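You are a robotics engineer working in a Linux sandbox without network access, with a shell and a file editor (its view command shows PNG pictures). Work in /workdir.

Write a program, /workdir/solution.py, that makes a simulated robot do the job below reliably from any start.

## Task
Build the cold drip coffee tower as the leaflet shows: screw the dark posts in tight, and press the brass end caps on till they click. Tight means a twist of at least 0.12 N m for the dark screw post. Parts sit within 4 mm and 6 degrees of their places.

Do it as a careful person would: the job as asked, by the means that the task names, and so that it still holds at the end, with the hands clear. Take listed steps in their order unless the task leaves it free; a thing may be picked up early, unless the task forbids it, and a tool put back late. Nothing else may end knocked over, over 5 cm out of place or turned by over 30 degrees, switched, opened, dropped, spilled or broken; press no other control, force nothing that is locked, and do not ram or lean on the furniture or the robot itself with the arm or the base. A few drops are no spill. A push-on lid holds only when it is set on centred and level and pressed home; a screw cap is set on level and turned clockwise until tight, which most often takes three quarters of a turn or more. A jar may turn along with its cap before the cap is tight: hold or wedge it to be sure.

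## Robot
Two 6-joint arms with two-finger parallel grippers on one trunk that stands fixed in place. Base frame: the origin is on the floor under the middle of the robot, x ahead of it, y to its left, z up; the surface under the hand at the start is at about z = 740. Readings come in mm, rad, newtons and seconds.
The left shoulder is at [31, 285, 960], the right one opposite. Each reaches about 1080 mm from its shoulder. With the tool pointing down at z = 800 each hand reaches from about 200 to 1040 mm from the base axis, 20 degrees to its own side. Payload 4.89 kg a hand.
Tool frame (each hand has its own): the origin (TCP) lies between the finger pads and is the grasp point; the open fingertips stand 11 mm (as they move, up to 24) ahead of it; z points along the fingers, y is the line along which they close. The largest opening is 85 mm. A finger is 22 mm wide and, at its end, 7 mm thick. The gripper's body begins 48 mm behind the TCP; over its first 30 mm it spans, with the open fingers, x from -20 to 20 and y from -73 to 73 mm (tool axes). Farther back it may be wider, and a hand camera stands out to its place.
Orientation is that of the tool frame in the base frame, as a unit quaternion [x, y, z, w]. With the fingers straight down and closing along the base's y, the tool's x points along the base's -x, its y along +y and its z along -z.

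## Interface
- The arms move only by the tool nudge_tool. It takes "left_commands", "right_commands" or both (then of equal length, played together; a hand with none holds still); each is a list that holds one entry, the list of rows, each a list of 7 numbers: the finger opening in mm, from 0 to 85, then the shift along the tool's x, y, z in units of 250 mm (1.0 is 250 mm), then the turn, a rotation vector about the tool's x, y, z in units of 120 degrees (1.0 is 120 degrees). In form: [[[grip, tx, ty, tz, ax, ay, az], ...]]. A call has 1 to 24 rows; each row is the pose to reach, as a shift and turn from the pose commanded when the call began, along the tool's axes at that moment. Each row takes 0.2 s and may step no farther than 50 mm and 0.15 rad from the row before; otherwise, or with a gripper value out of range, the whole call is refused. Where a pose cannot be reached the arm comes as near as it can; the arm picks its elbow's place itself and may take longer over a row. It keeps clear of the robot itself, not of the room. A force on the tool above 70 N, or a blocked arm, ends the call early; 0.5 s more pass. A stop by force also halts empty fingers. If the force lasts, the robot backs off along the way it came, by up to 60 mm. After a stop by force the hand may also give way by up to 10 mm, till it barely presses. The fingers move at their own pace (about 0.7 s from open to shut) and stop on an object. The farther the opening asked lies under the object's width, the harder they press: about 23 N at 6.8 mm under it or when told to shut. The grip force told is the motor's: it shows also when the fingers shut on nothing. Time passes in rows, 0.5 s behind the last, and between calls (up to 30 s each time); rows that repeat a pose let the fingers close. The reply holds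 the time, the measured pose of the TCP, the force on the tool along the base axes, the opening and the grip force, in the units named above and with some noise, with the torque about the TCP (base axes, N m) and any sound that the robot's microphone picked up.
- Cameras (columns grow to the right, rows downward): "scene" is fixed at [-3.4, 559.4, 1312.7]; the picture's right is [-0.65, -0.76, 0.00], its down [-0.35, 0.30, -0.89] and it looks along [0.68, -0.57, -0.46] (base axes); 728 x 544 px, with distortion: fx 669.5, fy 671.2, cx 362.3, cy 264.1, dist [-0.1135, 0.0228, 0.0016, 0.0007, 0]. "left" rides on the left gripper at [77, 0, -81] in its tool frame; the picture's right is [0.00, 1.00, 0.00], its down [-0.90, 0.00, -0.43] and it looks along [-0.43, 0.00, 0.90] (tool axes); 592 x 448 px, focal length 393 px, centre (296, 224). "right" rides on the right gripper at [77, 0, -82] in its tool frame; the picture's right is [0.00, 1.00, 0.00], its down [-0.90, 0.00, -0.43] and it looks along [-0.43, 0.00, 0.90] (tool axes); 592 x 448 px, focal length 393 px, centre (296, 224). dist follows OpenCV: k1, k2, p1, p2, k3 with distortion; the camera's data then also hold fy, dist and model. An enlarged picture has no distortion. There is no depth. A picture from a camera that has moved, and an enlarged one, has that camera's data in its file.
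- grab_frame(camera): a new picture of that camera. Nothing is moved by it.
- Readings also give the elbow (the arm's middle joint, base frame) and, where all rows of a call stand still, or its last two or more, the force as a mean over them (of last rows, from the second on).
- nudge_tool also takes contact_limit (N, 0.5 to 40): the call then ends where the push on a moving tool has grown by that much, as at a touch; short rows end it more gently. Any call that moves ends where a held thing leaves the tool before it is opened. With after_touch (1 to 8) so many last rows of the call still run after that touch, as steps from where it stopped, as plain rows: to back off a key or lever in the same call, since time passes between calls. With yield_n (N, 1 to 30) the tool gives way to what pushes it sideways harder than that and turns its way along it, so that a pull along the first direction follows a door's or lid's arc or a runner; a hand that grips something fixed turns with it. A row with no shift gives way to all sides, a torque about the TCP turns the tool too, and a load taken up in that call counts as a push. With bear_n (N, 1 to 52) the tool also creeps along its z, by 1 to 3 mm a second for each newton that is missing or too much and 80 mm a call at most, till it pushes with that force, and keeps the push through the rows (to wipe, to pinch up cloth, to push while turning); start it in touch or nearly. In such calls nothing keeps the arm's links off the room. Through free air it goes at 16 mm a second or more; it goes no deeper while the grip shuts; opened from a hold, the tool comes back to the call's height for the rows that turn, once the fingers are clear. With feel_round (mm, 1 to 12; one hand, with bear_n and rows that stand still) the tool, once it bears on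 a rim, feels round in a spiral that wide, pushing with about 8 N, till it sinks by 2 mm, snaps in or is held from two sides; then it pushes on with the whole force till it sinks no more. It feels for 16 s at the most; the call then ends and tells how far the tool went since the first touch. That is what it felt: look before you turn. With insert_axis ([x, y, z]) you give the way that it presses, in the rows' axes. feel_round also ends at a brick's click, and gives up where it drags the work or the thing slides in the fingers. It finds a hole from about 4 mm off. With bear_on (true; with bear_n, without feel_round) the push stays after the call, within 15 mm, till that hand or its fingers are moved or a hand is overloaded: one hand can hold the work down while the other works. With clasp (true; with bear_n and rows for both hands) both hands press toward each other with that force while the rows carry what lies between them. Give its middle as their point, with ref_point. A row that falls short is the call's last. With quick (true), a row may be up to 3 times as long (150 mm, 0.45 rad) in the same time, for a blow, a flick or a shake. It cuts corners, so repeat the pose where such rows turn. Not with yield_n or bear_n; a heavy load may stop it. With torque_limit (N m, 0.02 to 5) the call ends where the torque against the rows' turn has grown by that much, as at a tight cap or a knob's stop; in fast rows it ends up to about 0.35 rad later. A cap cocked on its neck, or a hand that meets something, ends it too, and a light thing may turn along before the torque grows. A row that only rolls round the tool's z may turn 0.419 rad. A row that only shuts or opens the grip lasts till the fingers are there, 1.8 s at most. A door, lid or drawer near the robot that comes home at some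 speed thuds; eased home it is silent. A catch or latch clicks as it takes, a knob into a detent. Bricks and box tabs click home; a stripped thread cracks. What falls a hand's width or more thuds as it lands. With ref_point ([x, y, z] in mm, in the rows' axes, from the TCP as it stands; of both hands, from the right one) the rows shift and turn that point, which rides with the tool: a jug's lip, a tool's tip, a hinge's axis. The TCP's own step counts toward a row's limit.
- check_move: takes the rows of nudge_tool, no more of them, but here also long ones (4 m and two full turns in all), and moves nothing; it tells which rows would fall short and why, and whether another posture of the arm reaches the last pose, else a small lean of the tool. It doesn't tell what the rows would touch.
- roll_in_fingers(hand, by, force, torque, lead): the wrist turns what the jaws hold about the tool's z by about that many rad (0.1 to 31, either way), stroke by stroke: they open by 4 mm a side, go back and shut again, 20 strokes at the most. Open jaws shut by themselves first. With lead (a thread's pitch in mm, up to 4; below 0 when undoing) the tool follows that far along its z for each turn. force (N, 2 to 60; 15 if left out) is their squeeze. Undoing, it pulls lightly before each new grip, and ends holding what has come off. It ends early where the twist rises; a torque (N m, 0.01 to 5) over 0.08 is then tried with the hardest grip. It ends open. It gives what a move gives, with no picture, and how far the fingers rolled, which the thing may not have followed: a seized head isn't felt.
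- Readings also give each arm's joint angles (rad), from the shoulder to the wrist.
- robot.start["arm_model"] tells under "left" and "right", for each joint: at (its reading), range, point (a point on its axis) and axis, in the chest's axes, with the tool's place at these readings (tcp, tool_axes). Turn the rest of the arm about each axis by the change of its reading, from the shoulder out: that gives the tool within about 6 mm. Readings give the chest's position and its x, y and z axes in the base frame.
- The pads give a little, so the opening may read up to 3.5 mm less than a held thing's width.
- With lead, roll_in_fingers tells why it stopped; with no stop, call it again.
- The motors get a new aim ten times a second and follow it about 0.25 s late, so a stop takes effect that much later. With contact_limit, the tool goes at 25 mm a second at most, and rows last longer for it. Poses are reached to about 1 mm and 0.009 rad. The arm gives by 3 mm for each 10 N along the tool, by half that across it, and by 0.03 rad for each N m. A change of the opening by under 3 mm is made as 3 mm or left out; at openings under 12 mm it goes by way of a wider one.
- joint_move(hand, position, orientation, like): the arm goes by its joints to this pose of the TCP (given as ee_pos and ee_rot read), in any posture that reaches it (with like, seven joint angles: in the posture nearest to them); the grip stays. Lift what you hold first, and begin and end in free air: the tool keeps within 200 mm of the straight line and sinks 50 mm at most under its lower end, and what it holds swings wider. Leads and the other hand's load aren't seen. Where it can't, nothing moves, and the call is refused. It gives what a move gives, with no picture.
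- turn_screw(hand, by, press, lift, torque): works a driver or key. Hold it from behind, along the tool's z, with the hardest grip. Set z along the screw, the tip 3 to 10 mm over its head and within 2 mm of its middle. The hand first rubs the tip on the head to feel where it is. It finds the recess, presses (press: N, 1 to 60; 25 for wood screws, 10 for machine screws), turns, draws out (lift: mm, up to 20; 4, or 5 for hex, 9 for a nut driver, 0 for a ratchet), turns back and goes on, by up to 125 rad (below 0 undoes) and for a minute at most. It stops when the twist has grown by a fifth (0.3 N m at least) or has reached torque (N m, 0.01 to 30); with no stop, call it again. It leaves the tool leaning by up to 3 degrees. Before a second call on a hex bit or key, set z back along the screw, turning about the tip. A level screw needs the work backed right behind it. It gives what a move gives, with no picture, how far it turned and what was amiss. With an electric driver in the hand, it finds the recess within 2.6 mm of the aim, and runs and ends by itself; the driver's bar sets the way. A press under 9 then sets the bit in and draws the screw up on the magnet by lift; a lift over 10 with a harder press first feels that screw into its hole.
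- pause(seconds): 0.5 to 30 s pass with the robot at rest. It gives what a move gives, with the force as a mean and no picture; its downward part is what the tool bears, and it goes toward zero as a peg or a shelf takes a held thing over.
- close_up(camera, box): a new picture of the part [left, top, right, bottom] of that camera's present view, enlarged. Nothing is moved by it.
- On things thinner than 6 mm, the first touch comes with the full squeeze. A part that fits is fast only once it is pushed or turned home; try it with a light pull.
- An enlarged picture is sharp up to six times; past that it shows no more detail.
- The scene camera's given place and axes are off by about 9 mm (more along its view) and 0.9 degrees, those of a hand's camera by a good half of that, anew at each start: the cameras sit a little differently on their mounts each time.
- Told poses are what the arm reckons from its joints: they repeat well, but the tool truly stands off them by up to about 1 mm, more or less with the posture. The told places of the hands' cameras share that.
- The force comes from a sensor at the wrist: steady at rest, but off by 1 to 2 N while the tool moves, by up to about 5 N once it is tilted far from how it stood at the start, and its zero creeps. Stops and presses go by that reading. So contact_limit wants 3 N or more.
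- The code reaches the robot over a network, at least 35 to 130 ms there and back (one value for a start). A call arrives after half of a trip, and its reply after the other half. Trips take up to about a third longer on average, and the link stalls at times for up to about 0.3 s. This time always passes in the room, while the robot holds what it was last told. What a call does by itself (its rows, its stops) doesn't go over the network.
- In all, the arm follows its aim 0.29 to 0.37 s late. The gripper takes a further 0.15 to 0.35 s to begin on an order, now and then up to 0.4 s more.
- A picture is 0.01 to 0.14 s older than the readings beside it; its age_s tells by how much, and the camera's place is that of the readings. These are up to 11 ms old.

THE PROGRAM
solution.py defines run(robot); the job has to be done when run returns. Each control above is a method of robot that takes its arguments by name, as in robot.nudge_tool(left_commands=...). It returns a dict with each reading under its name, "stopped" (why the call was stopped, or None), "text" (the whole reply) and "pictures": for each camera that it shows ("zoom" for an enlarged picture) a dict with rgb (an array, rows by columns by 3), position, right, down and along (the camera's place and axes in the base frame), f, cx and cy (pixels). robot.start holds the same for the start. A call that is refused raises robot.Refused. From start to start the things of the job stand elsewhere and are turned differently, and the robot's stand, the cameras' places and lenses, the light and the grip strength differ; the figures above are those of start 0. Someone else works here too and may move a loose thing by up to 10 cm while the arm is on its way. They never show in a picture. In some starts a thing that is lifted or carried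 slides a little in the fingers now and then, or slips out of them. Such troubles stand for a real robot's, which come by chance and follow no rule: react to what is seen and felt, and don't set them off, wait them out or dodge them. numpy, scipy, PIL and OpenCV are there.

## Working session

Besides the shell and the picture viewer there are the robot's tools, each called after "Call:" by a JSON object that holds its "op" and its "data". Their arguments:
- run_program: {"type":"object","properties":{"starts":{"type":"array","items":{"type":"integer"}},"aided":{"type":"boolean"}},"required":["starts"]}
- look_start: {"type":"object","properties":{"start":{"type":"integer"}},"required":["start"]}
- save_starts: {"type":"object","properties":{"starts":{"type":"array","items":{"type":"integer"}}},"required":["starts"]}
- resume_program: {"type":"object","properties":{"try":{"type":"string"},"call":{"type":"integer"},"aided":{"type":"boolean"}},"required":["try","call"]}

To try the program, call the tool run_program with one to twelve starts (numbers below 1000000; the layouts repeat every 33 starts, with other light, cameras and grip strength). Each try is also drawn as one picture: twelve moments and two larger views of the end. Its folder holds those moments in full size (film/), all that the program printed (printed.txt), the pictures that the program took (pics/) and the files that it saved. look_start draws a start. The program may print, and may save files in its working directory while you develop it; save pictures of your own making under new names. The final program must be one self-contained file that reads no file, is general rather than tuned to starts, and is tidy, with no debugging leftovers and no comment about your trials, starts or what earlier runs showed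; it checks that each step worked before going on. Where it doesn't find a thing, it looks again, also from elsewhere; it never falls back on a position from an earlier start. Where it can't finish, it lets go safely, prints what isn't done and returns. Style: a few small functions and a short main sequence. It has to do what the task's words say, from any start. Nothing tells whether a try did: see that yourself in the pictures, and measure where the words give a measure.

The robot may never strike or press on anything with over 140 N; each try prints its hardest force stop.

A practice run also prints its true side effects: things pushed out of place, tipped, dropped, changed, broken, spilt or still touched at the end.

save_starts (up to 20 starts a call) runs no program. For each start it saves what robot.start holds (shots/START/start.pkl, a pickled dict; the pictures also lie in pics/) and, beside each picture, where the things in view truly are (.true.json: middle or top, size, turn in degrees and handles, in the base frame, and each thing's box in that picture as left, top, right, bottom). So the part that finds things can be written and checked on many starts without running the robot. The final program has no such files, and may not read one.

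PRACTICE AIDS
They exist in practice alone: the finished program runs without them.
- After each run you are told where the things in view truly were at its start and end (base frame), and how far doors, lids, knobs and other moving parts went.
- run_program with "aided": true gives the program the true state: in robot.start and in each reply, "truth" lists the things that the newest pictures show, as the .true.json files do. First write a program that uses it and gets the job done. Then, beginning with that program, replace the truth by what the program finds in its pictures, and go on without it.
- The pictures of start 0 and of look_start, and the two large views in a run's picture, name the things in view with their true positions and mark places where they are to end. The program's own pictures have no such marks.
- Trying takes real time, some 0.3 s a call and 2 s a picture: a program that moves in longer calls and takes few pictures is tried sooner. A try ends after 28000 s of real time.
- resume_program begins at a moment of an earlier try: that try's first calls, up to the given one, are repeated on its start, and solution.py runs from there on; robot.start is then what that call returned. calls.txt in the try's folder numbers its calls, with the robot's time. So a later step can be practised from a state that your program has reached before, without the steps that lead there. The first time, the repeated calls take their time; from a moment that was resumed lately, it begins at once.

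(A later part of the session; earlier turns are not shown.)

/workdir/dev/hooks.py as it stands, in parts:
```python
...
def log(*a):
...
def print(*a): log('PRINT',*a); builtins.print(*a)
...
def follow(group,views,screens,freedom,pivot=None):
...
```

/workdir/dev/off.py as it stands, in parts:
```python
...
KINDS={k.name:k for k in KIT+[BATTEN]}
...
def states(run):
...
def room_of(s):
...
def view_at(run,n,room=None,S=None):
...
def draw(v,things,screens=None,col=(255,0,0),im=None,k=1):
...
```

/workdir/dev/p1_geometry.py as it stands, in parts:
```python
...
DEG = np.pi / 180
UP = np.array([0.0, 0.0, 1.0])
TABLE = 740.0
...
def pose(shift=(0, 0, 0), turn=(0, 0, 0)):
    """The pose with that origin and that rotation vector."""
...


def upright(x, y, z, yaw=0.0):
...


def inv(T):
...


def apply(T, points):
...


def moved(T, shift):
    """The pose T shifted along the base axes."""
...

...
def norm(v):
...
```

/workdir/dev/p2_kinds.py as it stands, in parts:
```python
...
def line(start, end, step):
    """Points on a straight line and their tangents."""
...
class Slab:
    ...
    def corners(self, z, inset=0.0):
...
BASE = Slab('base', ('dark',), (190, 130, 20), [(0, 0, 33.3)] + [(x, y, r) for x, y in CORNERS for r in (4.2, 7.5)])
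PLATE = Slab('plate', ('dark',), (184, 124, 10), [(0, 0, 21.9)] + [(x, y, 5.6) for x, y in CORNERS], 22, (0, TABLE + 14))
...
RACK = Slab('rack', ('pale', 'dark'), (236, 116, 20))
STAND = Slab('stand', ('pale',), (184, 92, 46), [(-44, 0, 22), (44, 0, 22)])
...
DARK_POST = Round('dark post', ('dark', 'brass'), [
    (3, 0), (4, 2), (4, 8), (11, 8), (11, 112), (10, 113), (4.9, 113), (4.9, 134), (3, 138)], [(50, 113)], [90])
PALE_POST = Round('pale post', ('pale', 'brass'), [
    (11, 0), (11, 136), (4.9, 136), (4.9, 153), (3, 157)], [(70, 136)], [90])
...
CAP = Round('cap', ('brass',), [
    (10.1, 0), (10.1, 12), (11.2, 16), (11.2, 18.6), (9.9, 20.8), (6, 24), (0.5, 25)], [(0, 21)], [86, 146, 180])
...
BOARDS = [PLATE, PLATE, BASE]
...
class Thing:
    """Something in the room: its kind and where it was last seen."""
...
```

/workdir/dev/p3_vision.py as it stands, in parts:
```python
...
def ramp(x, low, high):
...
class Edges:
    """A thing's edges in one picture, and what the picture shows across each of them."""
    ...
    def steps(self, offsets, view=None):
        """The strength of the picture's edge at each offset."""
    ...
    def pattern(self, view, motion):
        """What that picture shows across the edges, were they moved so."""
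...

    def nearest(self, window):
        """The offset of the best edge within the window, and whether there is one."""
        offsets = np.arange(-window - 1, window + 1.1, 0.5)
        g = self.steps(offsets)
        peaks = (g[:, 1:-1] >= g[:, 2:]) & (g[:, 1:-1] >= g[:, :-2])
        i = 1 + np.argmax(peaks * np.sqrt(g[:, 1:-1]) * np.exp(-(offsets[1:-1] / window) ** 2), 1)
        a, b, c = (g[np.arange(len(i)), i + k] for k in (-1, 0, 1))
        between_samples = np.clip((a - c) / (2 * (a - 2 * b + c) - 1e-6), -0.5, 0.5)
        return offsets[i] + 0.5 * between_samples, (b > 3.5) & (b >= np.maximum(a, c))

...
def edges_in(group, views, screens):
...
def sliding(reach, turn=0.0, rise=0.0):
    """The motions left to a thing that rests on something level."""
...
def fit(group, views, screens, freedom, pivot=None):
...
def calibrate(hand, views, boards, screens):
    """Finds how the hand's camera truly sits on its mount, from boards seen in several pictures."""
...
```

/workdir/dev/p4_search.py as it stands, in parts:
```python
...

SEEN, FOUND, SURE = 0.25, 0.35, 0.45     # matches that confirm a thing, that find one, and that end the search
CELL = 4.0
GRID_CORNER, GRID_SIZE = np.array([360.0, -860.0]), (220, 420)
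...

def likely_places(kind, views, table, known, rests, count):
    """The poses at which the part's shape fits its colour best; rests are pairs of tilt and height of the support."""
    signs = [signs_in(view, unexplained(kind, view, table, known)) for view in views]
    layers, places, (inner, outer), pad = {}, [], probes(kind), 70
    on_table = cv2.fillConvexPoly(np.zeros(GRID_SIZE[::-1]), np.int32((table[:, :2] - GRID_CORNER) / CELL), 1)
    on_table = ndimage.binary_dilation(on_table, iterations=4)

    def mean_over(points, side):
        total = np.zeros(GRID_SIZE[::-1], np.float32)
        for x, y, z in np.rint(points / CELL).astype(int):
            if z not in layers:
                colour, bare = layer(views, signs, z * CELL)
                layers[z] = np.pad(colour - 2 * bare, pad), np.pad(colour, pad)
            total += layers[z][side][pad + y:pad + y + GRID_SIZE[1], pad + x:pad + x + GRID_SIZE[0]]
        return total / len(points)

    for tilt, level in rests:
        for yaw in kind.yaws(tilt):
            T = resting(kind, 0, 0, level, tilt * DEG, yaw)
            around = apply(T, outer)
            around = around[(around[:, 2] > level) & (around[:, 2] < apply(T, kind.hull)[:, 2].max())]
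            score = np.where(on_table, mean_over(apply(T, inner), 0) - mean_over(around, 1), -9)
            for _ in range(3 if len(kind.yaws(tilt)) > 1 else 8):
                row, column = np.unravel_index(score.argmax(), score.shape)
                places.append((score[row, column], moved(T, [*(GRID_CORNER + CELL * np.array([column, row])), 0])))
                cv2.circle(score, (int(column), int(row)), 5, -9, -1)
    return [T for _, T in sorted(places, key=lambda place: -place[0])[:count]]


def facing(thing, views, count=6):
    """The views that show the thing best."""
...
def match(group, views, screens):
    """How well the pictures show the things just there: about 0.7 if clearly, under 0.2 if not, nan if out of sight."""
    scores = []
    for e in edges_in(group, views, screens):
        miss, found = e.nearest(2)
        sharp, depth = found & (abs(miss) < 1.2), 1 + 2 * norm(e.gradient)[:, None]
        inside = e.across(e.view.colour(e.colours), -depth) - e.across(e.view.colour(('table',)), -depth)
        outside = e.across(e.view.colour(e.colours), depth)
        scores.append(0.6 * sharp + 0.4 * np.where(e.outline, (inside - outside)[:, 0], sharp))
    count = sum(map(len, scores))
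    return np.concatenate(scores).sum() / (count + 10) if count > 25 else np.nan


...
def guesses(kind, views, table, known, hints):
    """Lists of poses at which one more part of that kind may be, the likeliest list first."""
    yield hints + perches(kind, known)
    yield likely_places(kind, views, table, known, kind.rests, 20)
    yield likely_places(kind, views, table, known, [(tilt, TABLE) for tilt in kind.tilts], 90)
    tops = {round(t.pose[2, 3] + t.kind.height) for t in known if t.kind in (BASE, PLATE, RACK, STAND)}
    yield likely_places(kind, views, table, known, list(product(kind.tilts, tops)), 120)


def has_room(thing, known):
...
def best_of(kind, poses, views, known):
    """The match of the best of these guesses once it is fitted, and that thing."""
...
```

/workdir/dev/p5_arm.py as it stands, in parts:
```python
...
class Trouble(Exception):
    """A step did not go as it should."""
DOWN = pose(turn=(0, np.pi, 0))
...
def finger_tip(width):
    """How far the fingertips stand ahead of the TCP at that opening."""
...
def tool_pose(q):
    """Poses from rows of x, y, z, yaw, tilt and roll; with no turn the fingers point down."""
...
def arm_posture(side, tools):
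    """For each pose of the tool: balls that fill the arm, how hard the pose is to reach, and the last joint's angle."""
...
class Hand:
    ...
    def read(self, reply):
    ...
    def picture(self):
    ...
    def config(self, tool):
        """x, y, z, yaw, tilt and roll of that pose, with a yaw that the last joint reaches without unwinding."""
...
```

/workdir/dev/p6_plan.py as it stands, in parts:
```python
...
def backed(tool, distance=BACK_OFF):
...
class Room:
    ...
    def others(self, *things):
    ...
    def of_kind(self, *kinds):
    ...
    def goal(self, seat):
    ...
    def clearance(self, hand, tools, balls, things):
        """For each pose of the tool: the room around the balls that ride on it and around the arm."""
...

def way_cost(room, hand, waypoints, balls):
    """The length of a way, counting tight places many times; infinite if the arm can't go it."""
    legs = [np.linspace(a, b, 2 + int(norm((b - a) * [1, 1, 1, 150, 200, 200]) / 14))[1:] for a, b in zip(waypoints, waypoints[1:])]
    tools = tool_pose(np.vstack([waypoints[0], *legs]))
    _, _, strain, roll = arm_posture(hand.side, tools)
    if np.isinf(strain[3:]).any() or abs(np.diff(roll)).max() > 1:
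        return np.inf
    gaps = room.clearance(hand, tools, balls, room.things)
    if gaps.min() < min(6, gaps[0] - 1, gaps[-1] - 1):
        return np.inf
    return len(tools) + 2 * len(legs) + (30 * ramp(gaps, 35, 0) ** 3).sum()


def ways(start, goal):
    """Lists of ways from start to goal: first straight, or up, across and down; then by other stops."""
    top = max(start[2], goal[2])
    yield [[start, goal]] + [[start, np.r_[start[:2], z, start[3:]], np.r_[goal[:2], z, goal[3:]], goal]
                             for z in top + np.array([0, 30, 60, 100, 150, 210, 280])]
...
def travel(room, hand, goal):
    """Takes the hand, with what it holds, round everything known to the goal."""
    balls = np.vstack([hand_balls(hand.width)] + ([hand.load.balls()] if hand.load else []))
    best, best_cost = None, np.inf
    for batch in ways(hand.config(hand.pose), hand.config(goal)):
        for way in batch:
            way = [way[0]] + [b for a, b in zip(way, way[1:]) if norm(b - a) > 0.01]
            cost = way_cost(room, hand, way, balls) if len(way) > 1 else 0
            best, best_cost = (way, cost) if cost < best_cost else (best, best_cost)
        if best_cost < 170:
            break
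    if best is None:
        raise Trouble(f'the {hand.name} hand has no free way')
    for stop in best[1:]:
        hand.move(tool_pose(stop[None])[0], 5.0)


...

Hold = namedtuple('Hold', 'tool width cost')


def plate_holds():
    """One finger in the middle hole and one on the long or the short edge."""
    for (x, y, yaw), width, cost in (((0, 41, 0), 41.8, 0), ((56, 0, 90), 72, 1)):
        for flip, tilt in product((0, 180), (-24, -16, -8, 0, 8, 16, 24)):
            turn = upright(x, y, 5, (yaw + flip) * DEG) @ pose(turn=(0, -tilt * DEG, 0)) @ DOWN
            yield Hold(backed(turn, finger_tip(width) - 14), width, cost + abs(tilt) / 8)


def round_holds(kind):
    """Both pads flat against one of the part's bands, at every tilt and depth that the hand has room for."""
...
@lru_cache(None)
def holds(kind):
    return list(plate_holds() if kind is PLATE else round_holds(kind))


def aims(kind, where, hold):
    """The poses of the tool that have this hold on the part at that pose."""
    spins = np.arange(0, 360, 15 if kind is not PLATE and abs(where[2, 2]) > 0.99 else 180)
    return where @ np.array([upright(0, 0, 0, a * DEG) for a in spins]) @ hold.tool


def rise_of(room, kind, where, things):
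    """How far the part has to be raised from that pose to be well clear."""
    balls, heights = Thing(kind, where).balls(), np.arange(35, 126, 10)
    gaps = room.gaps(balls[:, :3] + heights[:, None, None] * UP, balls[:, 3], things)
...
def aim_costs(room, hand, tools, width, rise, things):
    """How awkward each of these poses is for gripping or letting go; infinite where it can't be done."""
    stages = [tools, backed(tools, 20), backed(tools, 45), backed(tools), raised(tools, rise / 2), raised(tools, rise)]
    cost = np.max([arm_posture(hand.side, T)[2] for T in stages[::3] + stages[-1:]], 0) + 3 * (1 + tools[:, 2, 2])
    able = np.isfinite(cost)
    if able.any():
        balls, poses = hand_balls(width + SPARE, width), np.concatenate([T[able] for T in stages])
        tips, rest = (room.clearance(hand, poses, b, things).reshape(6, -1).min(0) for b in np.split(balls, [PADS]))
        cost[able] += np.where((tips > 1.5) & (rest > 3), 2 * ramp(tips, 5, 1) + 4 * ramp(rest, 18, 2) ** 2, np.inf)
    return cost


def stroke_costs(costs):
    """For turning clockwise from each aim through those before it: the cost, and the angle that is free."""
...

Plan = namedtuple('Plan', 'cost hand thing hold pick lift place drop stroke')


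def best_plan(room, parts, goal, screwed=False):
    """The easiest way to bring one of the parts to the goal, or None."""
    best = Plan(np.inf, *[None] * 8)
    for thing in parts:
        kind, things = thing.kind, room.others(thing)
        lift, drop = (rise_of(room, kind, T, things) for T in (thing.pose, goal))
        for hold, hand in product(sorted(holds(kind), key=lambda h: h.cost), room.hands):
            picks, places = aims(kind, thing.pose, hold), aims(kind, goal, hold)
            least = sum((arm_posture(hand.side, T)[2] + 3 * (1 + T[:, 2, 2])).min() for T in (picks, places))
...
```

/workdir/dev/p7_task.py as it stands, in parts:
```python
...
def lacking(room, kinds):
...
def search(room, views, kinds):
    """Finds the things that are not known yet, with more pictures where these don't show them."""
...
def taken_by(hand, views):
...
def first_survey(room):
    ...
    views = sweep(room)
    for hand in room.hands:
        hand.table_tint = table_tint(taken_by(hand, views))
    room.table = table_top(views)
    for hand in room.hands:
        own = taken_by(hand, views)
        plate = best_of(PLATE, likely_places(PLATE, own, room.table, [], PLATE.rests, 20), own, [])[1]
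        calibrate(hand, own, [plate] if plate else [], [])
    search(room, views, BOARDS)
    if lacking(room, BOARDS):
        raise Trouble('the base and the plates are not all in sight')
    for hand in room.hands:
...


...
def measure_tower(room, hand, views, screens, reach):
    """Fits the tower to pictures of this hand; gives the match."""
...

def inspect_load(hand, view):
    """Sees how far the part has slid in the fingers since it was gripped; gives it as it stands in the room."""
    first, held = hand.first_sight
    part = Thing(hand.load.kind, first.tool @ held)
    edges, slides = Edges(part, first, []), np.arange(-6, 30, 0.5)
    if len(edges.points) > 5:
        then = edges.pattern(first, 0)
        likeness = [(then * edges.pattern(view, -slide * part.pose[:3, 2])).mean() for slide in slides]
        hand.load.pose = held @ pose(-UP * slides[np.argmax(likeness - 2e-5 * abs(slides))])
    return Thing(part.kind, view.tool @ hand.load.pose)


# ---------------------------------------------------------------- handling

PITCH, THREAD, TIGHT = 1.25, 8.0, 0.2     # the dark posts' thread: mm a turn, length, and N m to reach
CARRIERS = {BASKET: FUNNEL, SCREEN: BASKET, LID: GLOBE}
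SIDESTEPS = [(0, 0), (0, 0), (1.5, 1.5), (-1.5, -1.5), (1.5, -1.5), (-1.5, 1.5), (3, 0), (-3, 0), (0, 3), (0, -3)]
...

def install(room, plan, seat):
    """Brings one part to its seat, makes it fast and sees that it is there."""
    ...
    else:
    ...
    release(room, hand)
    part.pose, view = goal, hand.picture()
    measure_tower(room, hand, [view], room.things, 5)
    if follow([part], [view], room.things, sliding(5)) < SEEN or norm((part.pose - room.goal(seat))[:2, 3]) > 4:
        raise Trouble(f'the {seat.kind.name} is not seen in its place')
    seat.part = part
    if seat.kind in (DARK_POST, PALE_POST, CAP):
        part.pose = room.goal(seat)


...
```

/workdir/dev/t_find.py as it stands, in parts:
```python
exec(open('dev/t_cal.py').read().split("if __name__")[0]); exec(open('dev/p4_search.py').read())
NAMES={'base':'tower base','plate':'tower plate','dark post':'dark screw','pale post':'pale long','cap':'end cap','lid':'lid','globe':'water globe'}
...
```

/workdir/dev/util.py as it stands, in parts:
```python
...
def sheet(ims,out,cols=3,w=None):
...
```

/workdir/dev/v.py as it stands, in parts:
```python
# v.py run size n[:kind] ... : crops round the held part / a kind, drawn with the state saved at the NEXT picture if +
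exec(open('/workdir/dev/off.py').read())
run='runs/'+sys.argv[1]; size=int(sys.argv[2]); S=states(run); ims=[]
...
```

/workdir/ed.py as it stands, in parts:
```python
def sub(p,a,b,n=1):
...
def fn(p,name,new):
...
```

```bash
cd /workdir; cat ed.py; python - <<'E'
from ed import *
sub('dev/p4_search.py',"SEEN, FOUND, SURE = 0.25, 0.35, 0.45 ","SEEN, FOUND, SURE = 0.25, 0.45, 0.62 ")
sub('dev/p4_search.py',"""        scores.append(0.6 * sharp + 0.4 * np.where(e.outline, (inside - outside)[:, 0], sharp))
""","""        score = 0.6 * sharp + 0.4 * np.where(e.outline, (inside - outside)[:, 0], sharp)
        scores.append(score * (1.2 if 'glass' in e.colours else 1))
""")
sub('dev/p4_search.py',"""    tops = {round(t.pose[2, 3] + t.kind.height) for t in known if t.kind in (BASE, PLATE, RACK, STAND)}
    yield likely_places(kind, views, table, known, list(product(kind.tilts, tops)), 120)
""","""    for support in (t for t in known if t.kind in (BASE, PLATE, RACK, STAND) and isinstance(kind, Round)):
        top = apply(support.pose, support.kind.corners(support.kind.height))
        yield likely_places(kind, views, table, known, [(tilt, top[0, 2]) for tilt in kind.tilts], 25, top)
""")
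sub('dev/p4_search.py',"def likely_places(kind, views, table, known, rests, count):","def likely_places(kind, views, table, known, rests, count, area=None):")
sub('dev/p4_search.py',"""    on_table = cv2.fillConvexPoly(np.zeros(GRID_SIZE[::-1]), np.int32((table[:, :2] - GRID_CORNER) / CELL), 1)
    on_table = ndimage.binary_dilation(on_table, iterations=4)
""","""    corners = np.int32(((table if area is None else area)[:, :2] - GRID_CORNER) / CELL)
    allowed = ndimage.binary_dilation(cv2.fillConvexPoly(np.zeros(GRID_SIZE[::-1]), corners, 1), iterations=4)
""")
sub('dev/p4_search.py',"np.where(on_table, mean","np.where(allowed, mean")
open('dev/p4_search.py','a').write('''

def rough_boards(views, table):
    """The base and the plates, told from single pictures, which works before the cameras are calibrated."""
    def alone(kind, T):
        fits = [(Thing(kind, T), [view]) for view in facing(Thing(kind, T), views, 2)]
        for thing, view in fits:
            fit([thing], view, [], np.vstack([sliding(20, 8 * DEG), sliding(0, rise=15)]))
        score = np.mean([np.nan_to_num(match([thing], view, [])) for thing, view in fits])
        return score, Thing(kind, moved(fits[0][0].pose, UP * (T - fits[0][0].pose)[2, 3]))

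    boards, wanted = [], list(BOARDS)
    while wanted:
        fits = [alone(kind, T) for kind in dict.fromkeys(wanted) for T in likely_places(kind, views, table, boards, kind.rests, 12)]
        score, board = max(fits, key=lambda found: found[0] * has_room(found[1], boards))
        if score < FOUND:
            break
        boards.append(board)
        wanted.remove(board.kind)
    return boards
''')
sub('dev/p7_task.py',"""    for hand in room.hands:
        own = taken_by(hand, views)
        plate = best_of(PLATE, likely_places(PLATE, own, room.table, [], PLATE.rests, 20), own, [])[1]
        calibrate(hand, own, [plate] if plate else [], [])
    search(room, views, BOARDS)
    if lacking(room, BOARDS):
        raise Trouble('the base and the plates are not all in sight')
    for hand in room.hands:
        calibrate(hand, taken_by(hand, views), room.of_kind(BASE, PLATE), room.things)
""","""    room.things = rough_boards(views, room.table)
    for hand in 2 * room.hands:
        calibrate(hand, taken_by(hand, views), room.things, [])
    search(room, views, BOARDS)
    if lacking(room, BOARDS):
        raise Trouble('the base and the plates are not all in sight')
""")
E
python dev/t_survey.py runs/018_start4 runs/018_start2 2>&1 | cut -c1-400
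```

```text
def sub(p,a,b,n=1):
    p='/workdir/dev/'+p if '/' not in p else p; s=open(p).read()
    assert s.count(a)>=1,(p,a[:60])
    assert n==0 or s.count(a)==n,(p,a[:60],s.count(a))
    open(p,'w').write(s.replace(a,b))
def fn(p,name,new):
    import re
    p='/workdir/dev/'+p; s=open(p).read()
    m=re.search(r'^( *)def %s\(.*?\n(?=\n*\1\S|\n+\S|\Z)'%name,s,re.S|re.M) ; assert m,name
    ind=m.group(1); L=s[m.start():].split('\n'); k=1
    while k<len(L) and (not L[k].strip() or L[k].startswith(ind+' ')): k+=1
    while not L[k-1].strip(): k-=1
    open(p,'w').write(s[:m.start()]+new.strip('\n')+'\n'+'\n'.join(L[k:]))
4 30s [] pla96 bas89 pla93 lea77 rac90 dar74 pal76 dar71 pal74 dar69 pal76 dar67 pal72 sta72 bas78 car86 glo73 fun86 lid86 scr91 cap87 cap85 cap84 cap84
2 38s [] pla95 pla93 bas87 lea83 rac87 dar76 pal78 dar70 pal74 dar71 pal72 dar70 pal72 sta66 bas69 car89 glo68 fun85 lid86 scr82 cap93 cap92 cap89 cap90
```

```bash
cd /workdir; cat > dev/t_slide.py <<'E'
exec(open('/workdir/dev/off.py').read())
import re
def pairs(run):
    S=states(run); L=open(run+'/log.txt').read(); out=[]; first=None
    for n in sorted(S):
        name,s=S[n]; d=[d for d in s['hands'] if d['name']==name][0]
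        if not d['load']: first=None; continue
        if first is None: first=n; continue
        m=re.search(r'\|c%d\] inspect_load .* slid (\S+) nominal (?:TRUE\[([^\]]*)\])?'%n,L)
        if m: out.append((first,n,float(m.group(1)),-float(m.group(2).split()[2]) if m.group(2) else np.nan))
    return S,out
def load_pair(run,S,a,b):
    room,v0=view_at(run,a,None,S); h=v0.hand; h.first_sight=(v0,h.load.pose); v=view_at(run,b,room,S)[1]; return h,v0,v
if __name__=='__main__':
  for run in sys.argv[1:]:
    S,PP=pairs(run); o=[]; seen=set()
    for a,b,was,true in PP:
        if a in seen: continue
        seen.add(a)
        h,v0,v=load_pair(run,S,a,b); inspect_load(h,v); now=-(inv(h.first_sight[1])@h.load.pose)[2,3]
        o.append('%s%d:%.1f/%.1f%s'%(h.load.kind.name[:3],b,now,true,'!' if abs(now-true)>2.5 else ''))
    print(run,' '.join(o))
E
python dev/t_slide.py runs/018_start{10,15,2,4}; python dev/v.py 018_start10 0 $(python - <<'E'
import pickle
exec(open('/workdir/dev/off.py').read())
S=sorted(states('runs/018_start10')); print(S[S.index(426)-1],426,S[S.index(507)-1],507)
E
)
```

```text
runs/018_start10 fun68:-0.0/0.6 dar86:-0.0/nan dar140:-0.0/nan dar206:-0.0/-0.9 dar270:-0.0/-0.0 car323:-0.0/0.3 pla345:2.5/2.5 fun365:-0.0/0.2 bas383:-0.0/0.2 scr405:-0.0/-0.7 pal426:6.5/14.5! pal464:0.0/0.2 pal486:0.5/1.3 pal507:17.5/27.7! pal635:1.5/0.5 pla674:-0.0/-1.2 cap695:-0.0/0.3 cap718:-0.0/nan cap742:6.5/nan cap764:-0.0/nan glo789:0.0/-0.4 lid810:-0.0/-0.5
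runs/018_start15 dar70:-0.0/-0.7 dar122:-0.0/nan dar177:-0.0/-0.1 dar227:-0.0/nan car281:-0.0/-1.0 pla301:0.5/0.3 fun324:-0.0/0.9 fun382:-0.0/-0.3 bas500:-0.0/0.5 scr519:-0.0/-1.0 pal540:-0.0/0.6 pal561:-0.0/-0.7 pal579:-0.0/-0.2 pal601:3.0/4.0 pla624:5.0/6.4 cap642:-0.0/nan cap663:-0.0/nan cap685:-0.0/-0.5 cap709:-0.0/nan
runs/018_start2 dar69:-0.0/nan dar124:-0.0/nan dar173:-0.0/-0.3 dar227:0.5/-0.5 car280:-0.0/0.1 pla301:-0.0/1.1 fun320:3.0/0.6 bas340:-0.0/-0.1 scr359:-0.0/0.3 pal381:-0.0/0.1 pal405:-0.0/0.7 pal426:-0.0/-0.1 pal447:-0.0/-0.2 pla474:-0.0/-0.4 cap587:-0.0/nan cap612:-0.0/0.8 cap637:-0.0/nan
runs/018_start4 Traceback (most recent call last):
  File "/workdir/dev/v.py", line 8, in <module>
    part=Thing(h.load.kind,v.tool@h.load.pose); t0=Thing(part.kind,part.pose); part=inspect_load(h,v); things.append(part)
                                                                                    ~~~~~~~~~~~~^^^^^
  File "/workdir/dev/p7_task.py", line 112, in inspect_load
    first, held = hand.first_sight
                  ^^^^^^^^^^^^^^^^
AttributeError: 'Hand' object has no attribute 'first_sight'
```

View /workdir/pics/v.png

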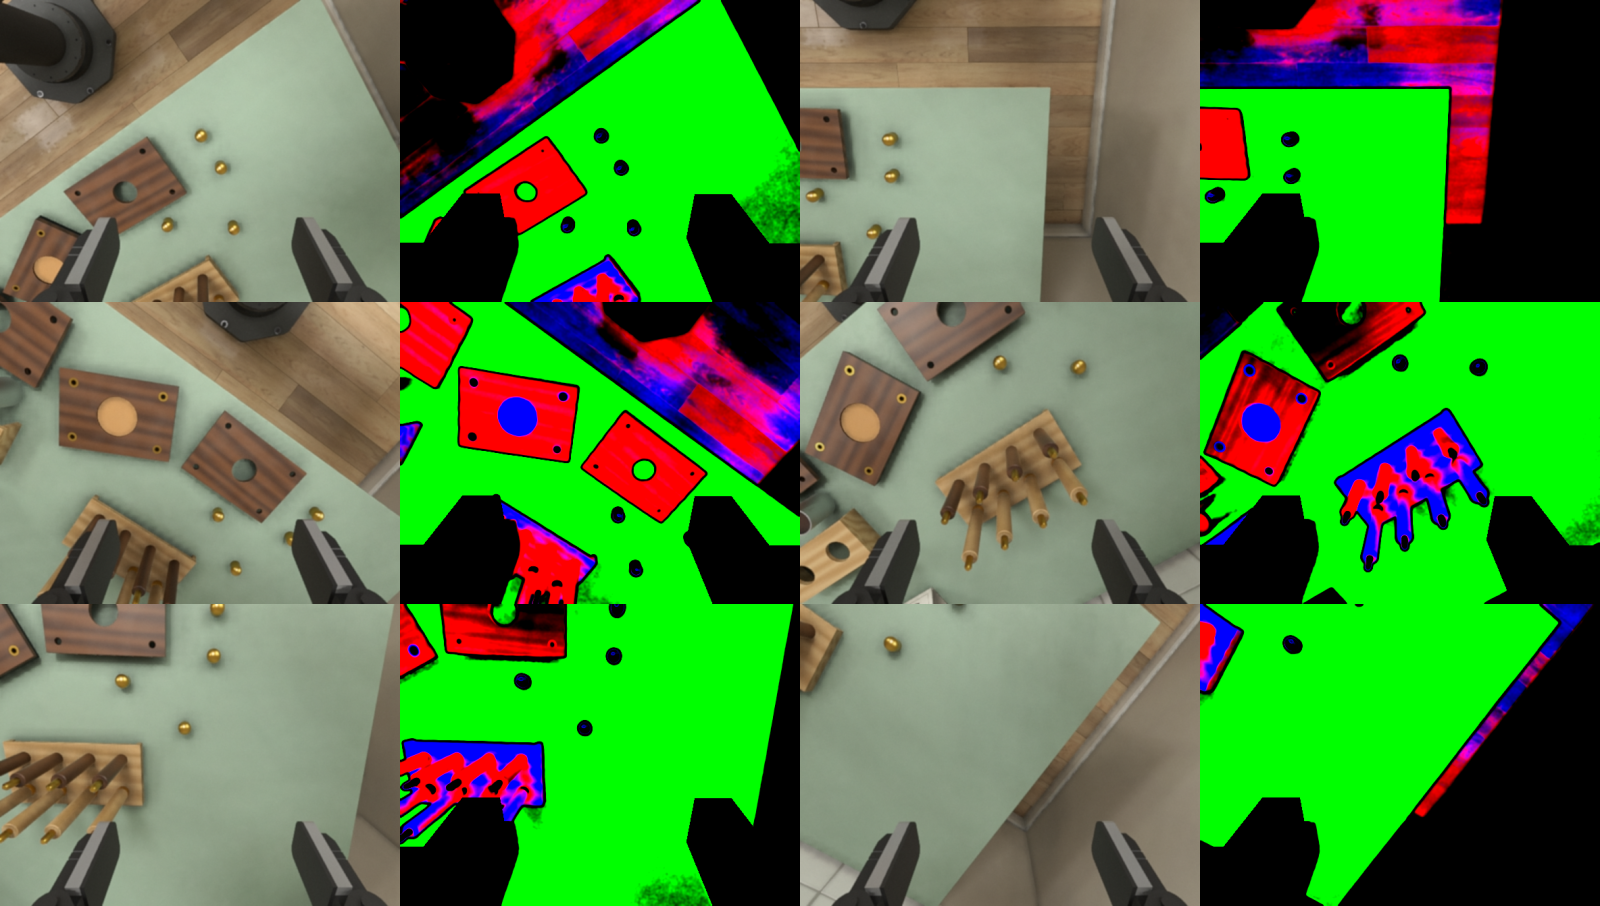

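```bash
cd /workdir; cat > dev/t_b.py <<'E'
__name__='x'
exec(open('/workdir/dev/t_slide.py').read())
run='runs/018_start10'; S,PP=pairs(run); ims=[]
for a,b,was,true in PP:
    if b in (426,507,742):
        h,v0,v=load_pair(run,S,a,b); true=6.5 if np.isnan(true) else true
        ims+=[draw(v0,[Thing(h.load.kind,v0.tool@h.load.pose)]),draw(v,[Thing(h.load.kind,v.tool@h.load.pose@pose(-UP*true))])]
sheet([i[100:448,150:442] for i in ims],'pics/v.png',6,292)
E
python dev/t_b.py
```

```text
(no output)
```

View /workdir/pics/v.png

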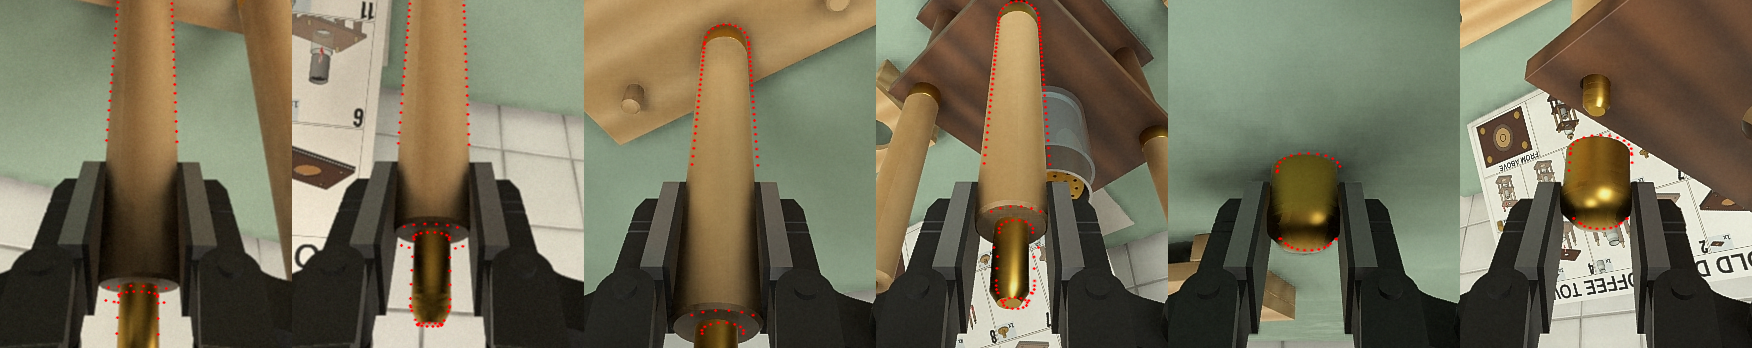

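```bash
cd /workdir; cat > dev/t_b.py <<'E'
__name__='x'
exec(open('/workdir/dev/t_slide.py').read())
slides=np.arange(-4,34,0.5); D=[]
for run in ['runs/018_start10','runs/018_start15','runs/018_start2']:
  S,PP=pairs(run); seen=set()
  for a,b,was,true in PP:
    if a in seen: continue
    seen.add(a)
    h,v0,v=load_pair(run,S,a,b); true=was if np.isnan(true) else true
    held=h.load.pose; part=Thing(h.load.kind,v0.tool@held); e=Edges(part,v0,[]); ax=part.pose[:3,2]
    w=ramp(abs(e.gradient@ax),0.3,1.2)
    then=e.pattern(v0,0); L=np.array([(then*e.pattern(v,-s*ax)).mean(1) for s in slides])
    l0=L.mean(1); l1=L@w/(w.sum()+5)
    ab=[]
    for s in slides:
        f=Edges(Thing(part.kind,v.tool@held@pose(-UP*s)),v,[]); ww=ramp(abs(f.gradient@ax),0.3,1.2)
        if len(ww)<3: ab.append(0); continue
        g=f.steps(np.arange(-8.,9)[None]+0*ww[:,None]); g=g/(g+12); g=g[:,6:11].max(1)-g.mean(1)
        ab.append(g@ww/(ww.sum()+5))
    D.append((part.kind.name[:3]+str(b),true,l0,l1,np.array(ab)))
pickle.dump((slides,D),open('/tmp/sl.pkl','wb'))
import matplotlib; matplotlib.use('Agg'); import matplotlib.pyplot as plt
fig,A=plt.subplots(8,8,figsize=(18,12))
for ax,(n,t,l0,l1,ab) in zip(A.flat,D):
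    ax.plot(slides,l0,'b',slides,l1,'g',slides,ab/10,'r'); ax.axvline(t,c='k',lw=.5); ax.set_title(n,fontsize=8,pad=0); ax.tick_params(labelsize=6)
plt.tight_layout(pad=.2); plt.savefig('pics/v.png',dpi=90)
E
python dev/t_b.py
```

```text
Traceback (most recent call last):
  File "/workdir/dev/t_b.py", line 22, in <module>
    import matplotlib; matplotlib.use('Agg'); import matplotlib.pyplot as plt
    ^^^^^^^^^^^^^^^^^
ModuleNotFoundError: No module named 'matplotlib'
```

View /workdir/pics/v.png

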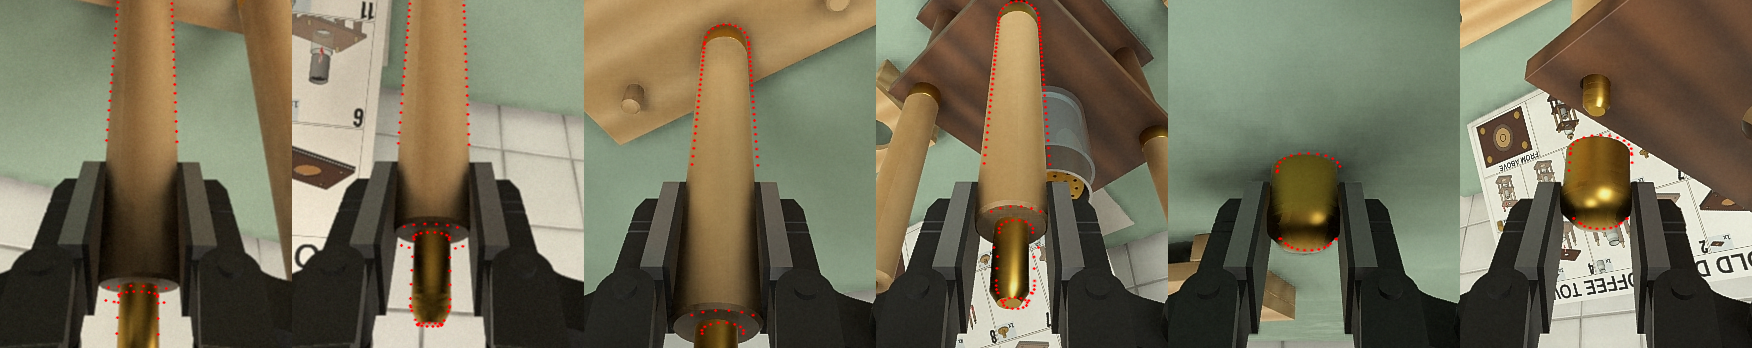

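```bash
cd /workdir; cat > dev/plot.py <<'E'
import pickle,numpy as np,cv2
from PIL import Image
slides,D=pickle.load(open('/tmp/sl.pkl','rb')); W,H=170,110; M=np.full((H*((len(D)+9)//10),W*10,3),255,np.uint8)
for i,(n,t,*C) in enumerate(D):
    x0,y0=i%10*W,i//10*H; X=lambda s:x0+(s+4)/38*W
    cv2.rectangle(M,(x0,y0),(x0+W,y0+H),(0,0,0)); cv2.line(M,(int(X(t)),y0),(int(X(t)),y0+H),(150,150,150)); cv2.putText(M,n,(x0+100,y0+12),0,.4,(0,0,0))
    for c,col,k in zip(C,((0,0,255),(0,160,0),(255,0,0)),(2000,2000,200)):
        cv2.polylines(M,[np.int32(np.c_[X(slides),y0+np.clip(H-20-k*c,0,H)])],False,col,1,cv2.LINE_AA)
Image.fromarray(M).save('pics/v.png')
E
python dev/plot.py
```

```text
(no output)
```

View /workdir/pics/v.png

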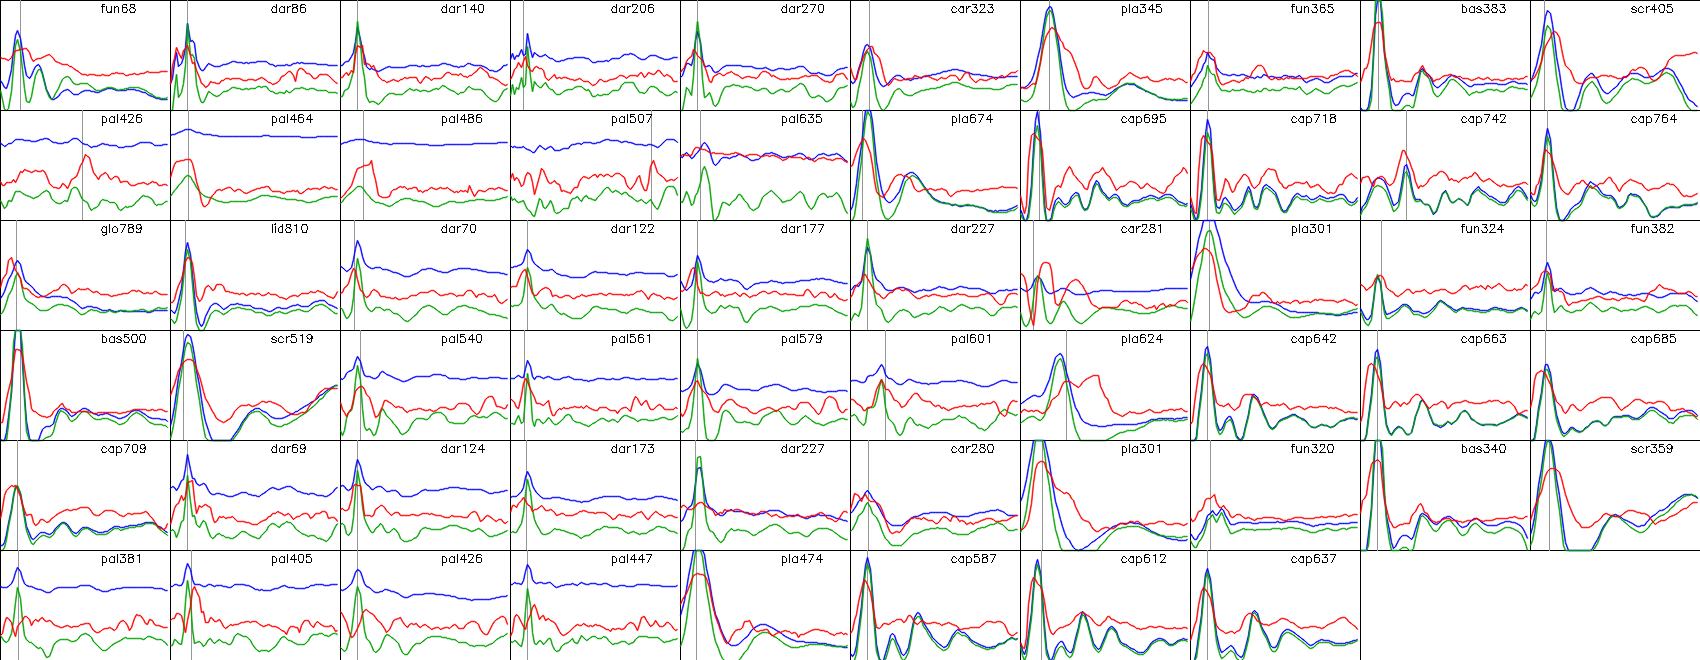

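```bash
cd /workdir; python - <<'E'
import pickle,numpy as np
slides,D=pickle.load(open('/tmp/sl.pkl','rb'))
for k in (0.05,0.1,0.15,0.2):
  for pen in (0,5e-5):
    e=[(n,slides[np.argmax(l1+k*ab-pen*abs(slides))]-t) for n,t,l0,l1,ab in D]
    print(k,pen,'rms %.2f'%np.sqrt(np.mean([min(abs(x),3)**2 for n,x in e])),[(n,round(x,1)) for n,x in e if abs(x)>1.4])
E
```

```text
0.05 0 rms 0.71 [('pal426', np.float64(-1.5)), ('pal507', np.float64(-10.2)), ('car281', np.float64(1.5)), ('pla624', np.float64(-1.4))]
0.05 5e-05 rms 0.71 [('pal426', np.float64(-1.5)), ('pal507', np.float64(-10.2)), ('car281', np.float64(1.5)), ('pla624', np.float64(-1.4))]
0.1 0 rms 0.69 [('pal507', np.float64(-10.2)), ('car281', np.float64(1.5))]
0.1 5e-05 rms 0.69 [('pal507', np.float64(-10.2)), ('car281', np.float64(1.5))]
0.15 0 rms 0.58 [('car281', np.float64(1.5))]
0.15 5e-05 rms 0.58 [('car281', np.float64(1.5))]
0.2 0 rms 0.62 [('pal486', np.float64(1.7)), ('car281', np.float64(1.5))]
0.2 5e-05 rms 0.62 [('pal486', np.float64(1.7)), ('car281', np.float64(1.5))]
```

```bash
cd /workdir; python - <<'E'
from ed import *
sub('p3_vision.py','''    def nearest(self, window):''','''    def telling(self, values, direction):
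        """The mean of a value over those edges that show a move in that direction."""
        weights = ramp(abs(self.gradient @ direction), 0.3, 1.2)
        return values @ weights / (weights.sum() + 5)

    def nearest(self, window):''')
fn('p7_task.py','inspect_load','''
def inspect_load(hand, view):
    """Sees how far the part has slid in the fingers since it was gripped; gives it as it stands in the room."""
    first, held = hand.first_sight
    kind, axis = hand.load.kind, (first.tool @ held)[:3, 2]

    def likeness(slide):
        part = Thing(kind, view.tool @ held @ pose(-UP * slide))
        as_before = [e.telling((e.pattern(first, 0) * e.pattern(view, -slide * axis)).mean(1), axis) for e in before]
        as_shaped = [e.telling(e.pattern(view, 0)[:, 6:11].max(1), part.pose[:3, 2]) for e in edges_in([part], [view], [])]
        return sum(as_before) + 0.15 * sum(as_shaped) - 2e-5 * abs(slide)

    before = edges_in([Thing(kind, first.tool @ held)], [first], [])
    hand.load.pose = held @ pose(-UP * max(np.arange(-4, 34, 0.5), key=likeness))
    return Thing(kind, view.tool @ hand.load.pose)
''')
fn('p6_plan.py','way_cost','''
def way_cost(room, hand, waypoints, balls):
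    """The length of a way, counting tight places and those where a load could fall far many times; infinite if barred."""
    legs = [np.linspace(a, b, 2 + int(norm((b - a) * [1, 1, 1, 150, 200, 200]) / 14))[1:] for a, b in zip(waypoints, waypoints[1:])]
    tools = tool_pose(np.vstack([waypoints[0], *legs]))
    _, _, strain, roll = arm_posture(hand.side, tools)
    if np.isinf(strain[3:]).any() or abs(np.diff(roll)).max() > 1:
        return np.inf
    gaps = room.clearance(hand, tools, balls, room.things)
    if gaps.min() < min(6, gaps[0] - 1, gaps[-1] - 1):
        return np.inf
    cost = 1 + 30 * ramp(gaps, 35, 0) ** 3
    if hand.load:
        x, _, z = (tools @ hand.load.pose)[:, :3, 3].T
        cost = cost / 2 + ((z - TABLE) / 200) ** 2 + 3 * ramp(x - room.table[:, 0].min(), 80, -20)
    return cost.sum() + 2 * len(legs)
''')
fn('p6_plan.py','ways','''
def low_ways(start, goal):
    """Ways that cross low and climb only when they are near the goal."""
    bearing = np.arctan2(*(start - goal)[1::-1])
    for z, turn, away, late in product(start[2] + np.array([0, 30, 70, 120, 170]), (0, -0.8, 0.8), (70, 120, 180), (0, 1)):
        near = goal[:2] + away * np.array([np.cos(bearing + turn), np.sin(bearing + turn)])
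        if z < goal[2] - 40:
            yield [start, np.r_[start[:2], z, start[3:]], np.r_[near, z, (start if late else goal)[3:]], np.r_[near, goal[2:]], goal]


def ways(start, goal, loaded):
    """Lists of ways from start to goal: first straight, or up, across and down; then by other stops."""
    top = max(start[2], goal[2])
    over = [[start, np.r_[start[:2], z, start[3:]], np.r_[goal[:2], z, goal[3:]], goal]
            for z in top + np.array([0, 30, 60, 100, 150, 210, 280])]
    yield [[start, goal], *over, *(low_ways(start, goal) if loaded else ())]
    chance = np.random.default_rng(0)
    for _ in range(6):
        batch = []
        for _ in range(40):
            ends = [q + chance.uniform(0, 1) * np.r_[-120 * tool_pose(q[None])[0, :3, 2], 0, 0, 0] for q in (start, goal)]
            z, inward = top + chance.uniform(0, 300), chance.uniform(0, 200, 2)
            stops = [np.r_[q[0] - d * (q[0] > 560), q[1], z, q[3:]] for q, d in zip((start, goal), inward)]
            middle = (stops[0] + stops[1]) / 2 + chance.normal(0, [100, 100, 40, 0.3, 0.2, 0])
            batch.append([start, *(q for q in (ends[0], stops[0], middle, stops[1], ends[1]) if chance.random() < 0.6), goal])
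        yield batch
''')
sub('p6_plan.py',"ways(hand.config(hand.pose), hand.config(goal)):","ways(hand.config(hand.pose), hand.config(goal), hand.load):")
sub('p7_task.py',"""    part.pose, view = goal, hand.picture()
    measure_tower(room, hand, [view], room.things, 5)
    if follow([part], [view], room.things, sliding(5)) < SEEN or norm((part.pose - room.goal(seat))[:2, 3]) > 4:
        raise Trouble(f'the {seat.kind.name} is not seen in its place')
    seat.part = part
    if seat.kind in (DARK_POST, PALE_POST, CAP):
        part.pose = room.goal(seat)
""","""    part.pose = goal
    confirm(room, hand, seat, part)
""")
sub('p7_task.py',"def install(room, plan, seat):",'''def confirm(room, hand, seat, part):
    """Sees that the part is in its seat, and notes it there."""
    view = hand.picture()
    measure_tower(room, hand, [view], room.things, 5)
    seated = Thing(seat.kind, room.goal(seat))
    score = follow([part], [view], room.things, sliding(4))
    astray = norm(part.middle - seated.middle) > 4
    if (match([seated], [view], room.others(part)) if astray else score) < SEEN:
        raise Trouble(f'the {seat.kind.name} is not seen in its place')
    seat.part = part
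    if astray or seat.kind in (DARK_POST, PALE_POST, CAP):
        part.pose = seated.pose


def install(room, plan, seat):''')
E
python dev/t_slide.py runs/018_start10; python dev/t_survey.py runs/018_start10 runs/018_start15 runs/017_start0 runs/017_start1 runs/016_start20 | cut -c1-250
```

```text
runs/018_start10 fun68:-0.0/0.6 dar86:-0.0/nan dar140:-0.0/nan dar206:-0.0/-0.9 dar270:-0.0/-0.0 car323:-0.0/0.3 pla345:3.0/2.5 fun365:-0.0/0.2 bas383:-0.0/0.2 scr405:0.5/-0.7 pal426:15.0/14.5 pal464:0.0/0.2 pal486:1.0/1.3 pal507:28.0/27.7 pal635:1.5/0.5 pla674:-0.0/-1.2 cap695:-0.0/0.3 cap718:-0.0/nan cap742:6.0/nan cap764:-0.0/nan glo789:-1.5/-0.4 lid810:-0.0/-0.5
10 63s [] pla91 pla89 bas85 lea87 rac79 dar78 pal76 dar71 pal77 dar73 pal77 dar68 pal71 sta70 bas70 car88 glo63 fun73 lid83 scr92 cap91 cap90 cap88 cap91
15 42s [] pla91 pla92 bas87 lea82 rac91 dar73 pal76 dar70 pal77 dar71 pal76 dar68 pal69 sta66 bas68 car87 glo72 fun73 lid83 scr94 cap91 cap88 cap88 cap87
0 62s [] pla93 pla83 bas91 lea85 rac87 dar75 pal77 dar74 pal73 dar68 pal74 dar67 pal76 sta67 bas75 car88 glo63 fun74 lid82 scr93 cap91 cap89 cap91 cap85
1 34s [] pla94 bas85 pla80 lea84 rac87 dar67 pal79 dar68 pal68 dar72 pal74 dar69 pal77 sta76 bas75 car81 glo67 fun85 lid86 scr92 cap92 cap93 cap91 cap77
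20 30s [] pla96 pla93 bas91 lea79 rac86 dar78 pal76 dar77 pal79 dar79 pal79 dar75 pal75 sta65 bas69 car87 glo72 fun65 lid85 scr94 cap94 cap94 cap92 cap88
```

```bash
cd /workdir; python - <<'E'
from ed import *
fn('p6_plan.py','plate_holds','''
def plate_holds():
    """One finger in the middle hole and one on the long or the short edge."""
    for (x, y, yaw), width, cost in (((0, 41, 0), 41.8, 0), ((56, 0, 90), 72, 1)):
        for flip, (tilt, depth) in product((0, 180), [(tilt, 14) for tilt in range(-24, 25, 8)] + [(-6, 2), (0, 3), (6, 2)]):
            turn = upright(x, y, 5, (yaw + flip) * DEG) @ pose(turn=(0, -tilt * DEG, 0)) @ DOWN
            yield Hold(backed(turn, finger_tip(width) - depth), width, cost + abs(tilt) / 8 + (14 - depth) / 2)
''')
fn('p6_plan.py','holds','''
def holds(kind):
    return sorted(plate_holds() if kind is PLATE else round_holds(kind), key=lambda hold: hold.cost)
''')
fn('p6_plan.py','aims','''
def aims(kind, where, hold):
    """The poses of the tool that have this hold on the part at that pose."""
    return where @ SPINS[::12 if kind is PLATE else 1] @ hold.tool


def awkwardness(hand, tools):
    return arm_posture(hand.side, tools)[2] + 3 * (1 + tools[:, 2, 2]) + 4 * abs(tools[:, 2, 1])
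''')
sub('p6_plan.py',"Hold = namedtuple('Hold', 'tool width cost')\n","Hold = namedtuple('Hold', 'tool width cost')\nSPINS = np.array([upright(0, 0, 0, a * DEG) for a in range(0, 360, 15)])\n")
sub('p6_plan.py',"cost = np.max([arm_posture(hand.side, T)[2] for T in stages[::3] + stages[-1:]], 0) + 3 * (1 + tools[:, 2, 2])","cost = np.max([awkwardness(hand, T) for T in stages[::3] + stages[-1:]], 0)")
fn('p6_plan.py','best_plan','''
def grips(room, thing):
    """The ways to take the part as it lies: the hand, the hold, the poses of the tool, their costs and the lift."""
    things = room.others(thing)
    lift = rise_of(room, thing.kind, thing.pose, things)
    for hold, hand in product(holds(thing.kind), room.hands):
        picks = aims(thing.kind, thing.pose, hold)
        costs = hold.cost + aim_costs(room, hand, picks, hold.width, lift, things)
        if np.isfinite(costs).any():
            yield Grip(thing, hand, hold, picks, costs, lift)


def best_plan(room, options, goal, screwed=False):
    """The easiest way to bring a part to the goal by one of these grips, or None."""
    best, drops = Plan(np.inf, *[None] * 8), {}
    for thing, hand, hold, picks, to_pick, lift in sorted(options, key=lambda grip: grip.costs.min()):
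        places, things = aims(thing.kind, goal, hold), room.others(thing)
        if to_pick.min() + awkwardness(hand, places).min() >= best.cost:
            continue
        drop = drops[thing] = drops.get(thing) or rise_of(room, thing.kind, goal, things)
        to_place, strokes = aim_costs(room, hand, places, hold.width, drop, things), np.zeros(len(places))
        if screwed:
            to_place, strokes = stroke_costs(to_place)
        rolls = [arm_posture(hand.side, T)[3] for T in (picks, places)]
        costs = to_pick[:, None] + to_place + 0.1 * (abs(rolls[0][:, None] - rolls[1]) + abs(rolls[0][:, None]))
        i, j = np.unravel_index(costs.argmin(), costs.shape)
        if costs[i, j] < best.cost:
            best = Plan(costs[i, j], hand, thing, hold, picks[i], lift, places[j], drop, strokes[j])
    return best if best.hand else None
''')
sub('p6_plan.py',"Plan = namedtuple(","Grip = namedtuple('Grip', 'thing hand hold picks costs lift')\nPlan = namedtuple(")
E
cat > dev/t_b.py <<'E'
exec(open('/workdir/dev/off.py').read())
room=room_of(pickle.load(open('worlds/10.pkl','rb')))
for k in KINDS.values():
    if isinstance(k,Round) or k is PLATE:
        t=time.time(); n=len(holds(k)); t1=time.time(); g=list(grips(room,room.of_kind(k)[0])); print(k.name,n,'%.1f'%(t1-t),len(g),'%.1f'%(time.time()-t1))
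E
python dev/t_b.py
```

```text
plate 40 0.0 68 0.3
dark post 407 0.6 295 4.2
pale post 383 0.5 185 2.9
basket 428 0.5 174 2.7
carafe 282 0.3 83 1.2
globe 60 0.2 72 1.1
funnel 464 0.6 220 4.6
lid 260 0.4 62 1.6
screen 257 0.3 36 1.5
cap 288 0.3 52 2.9
```

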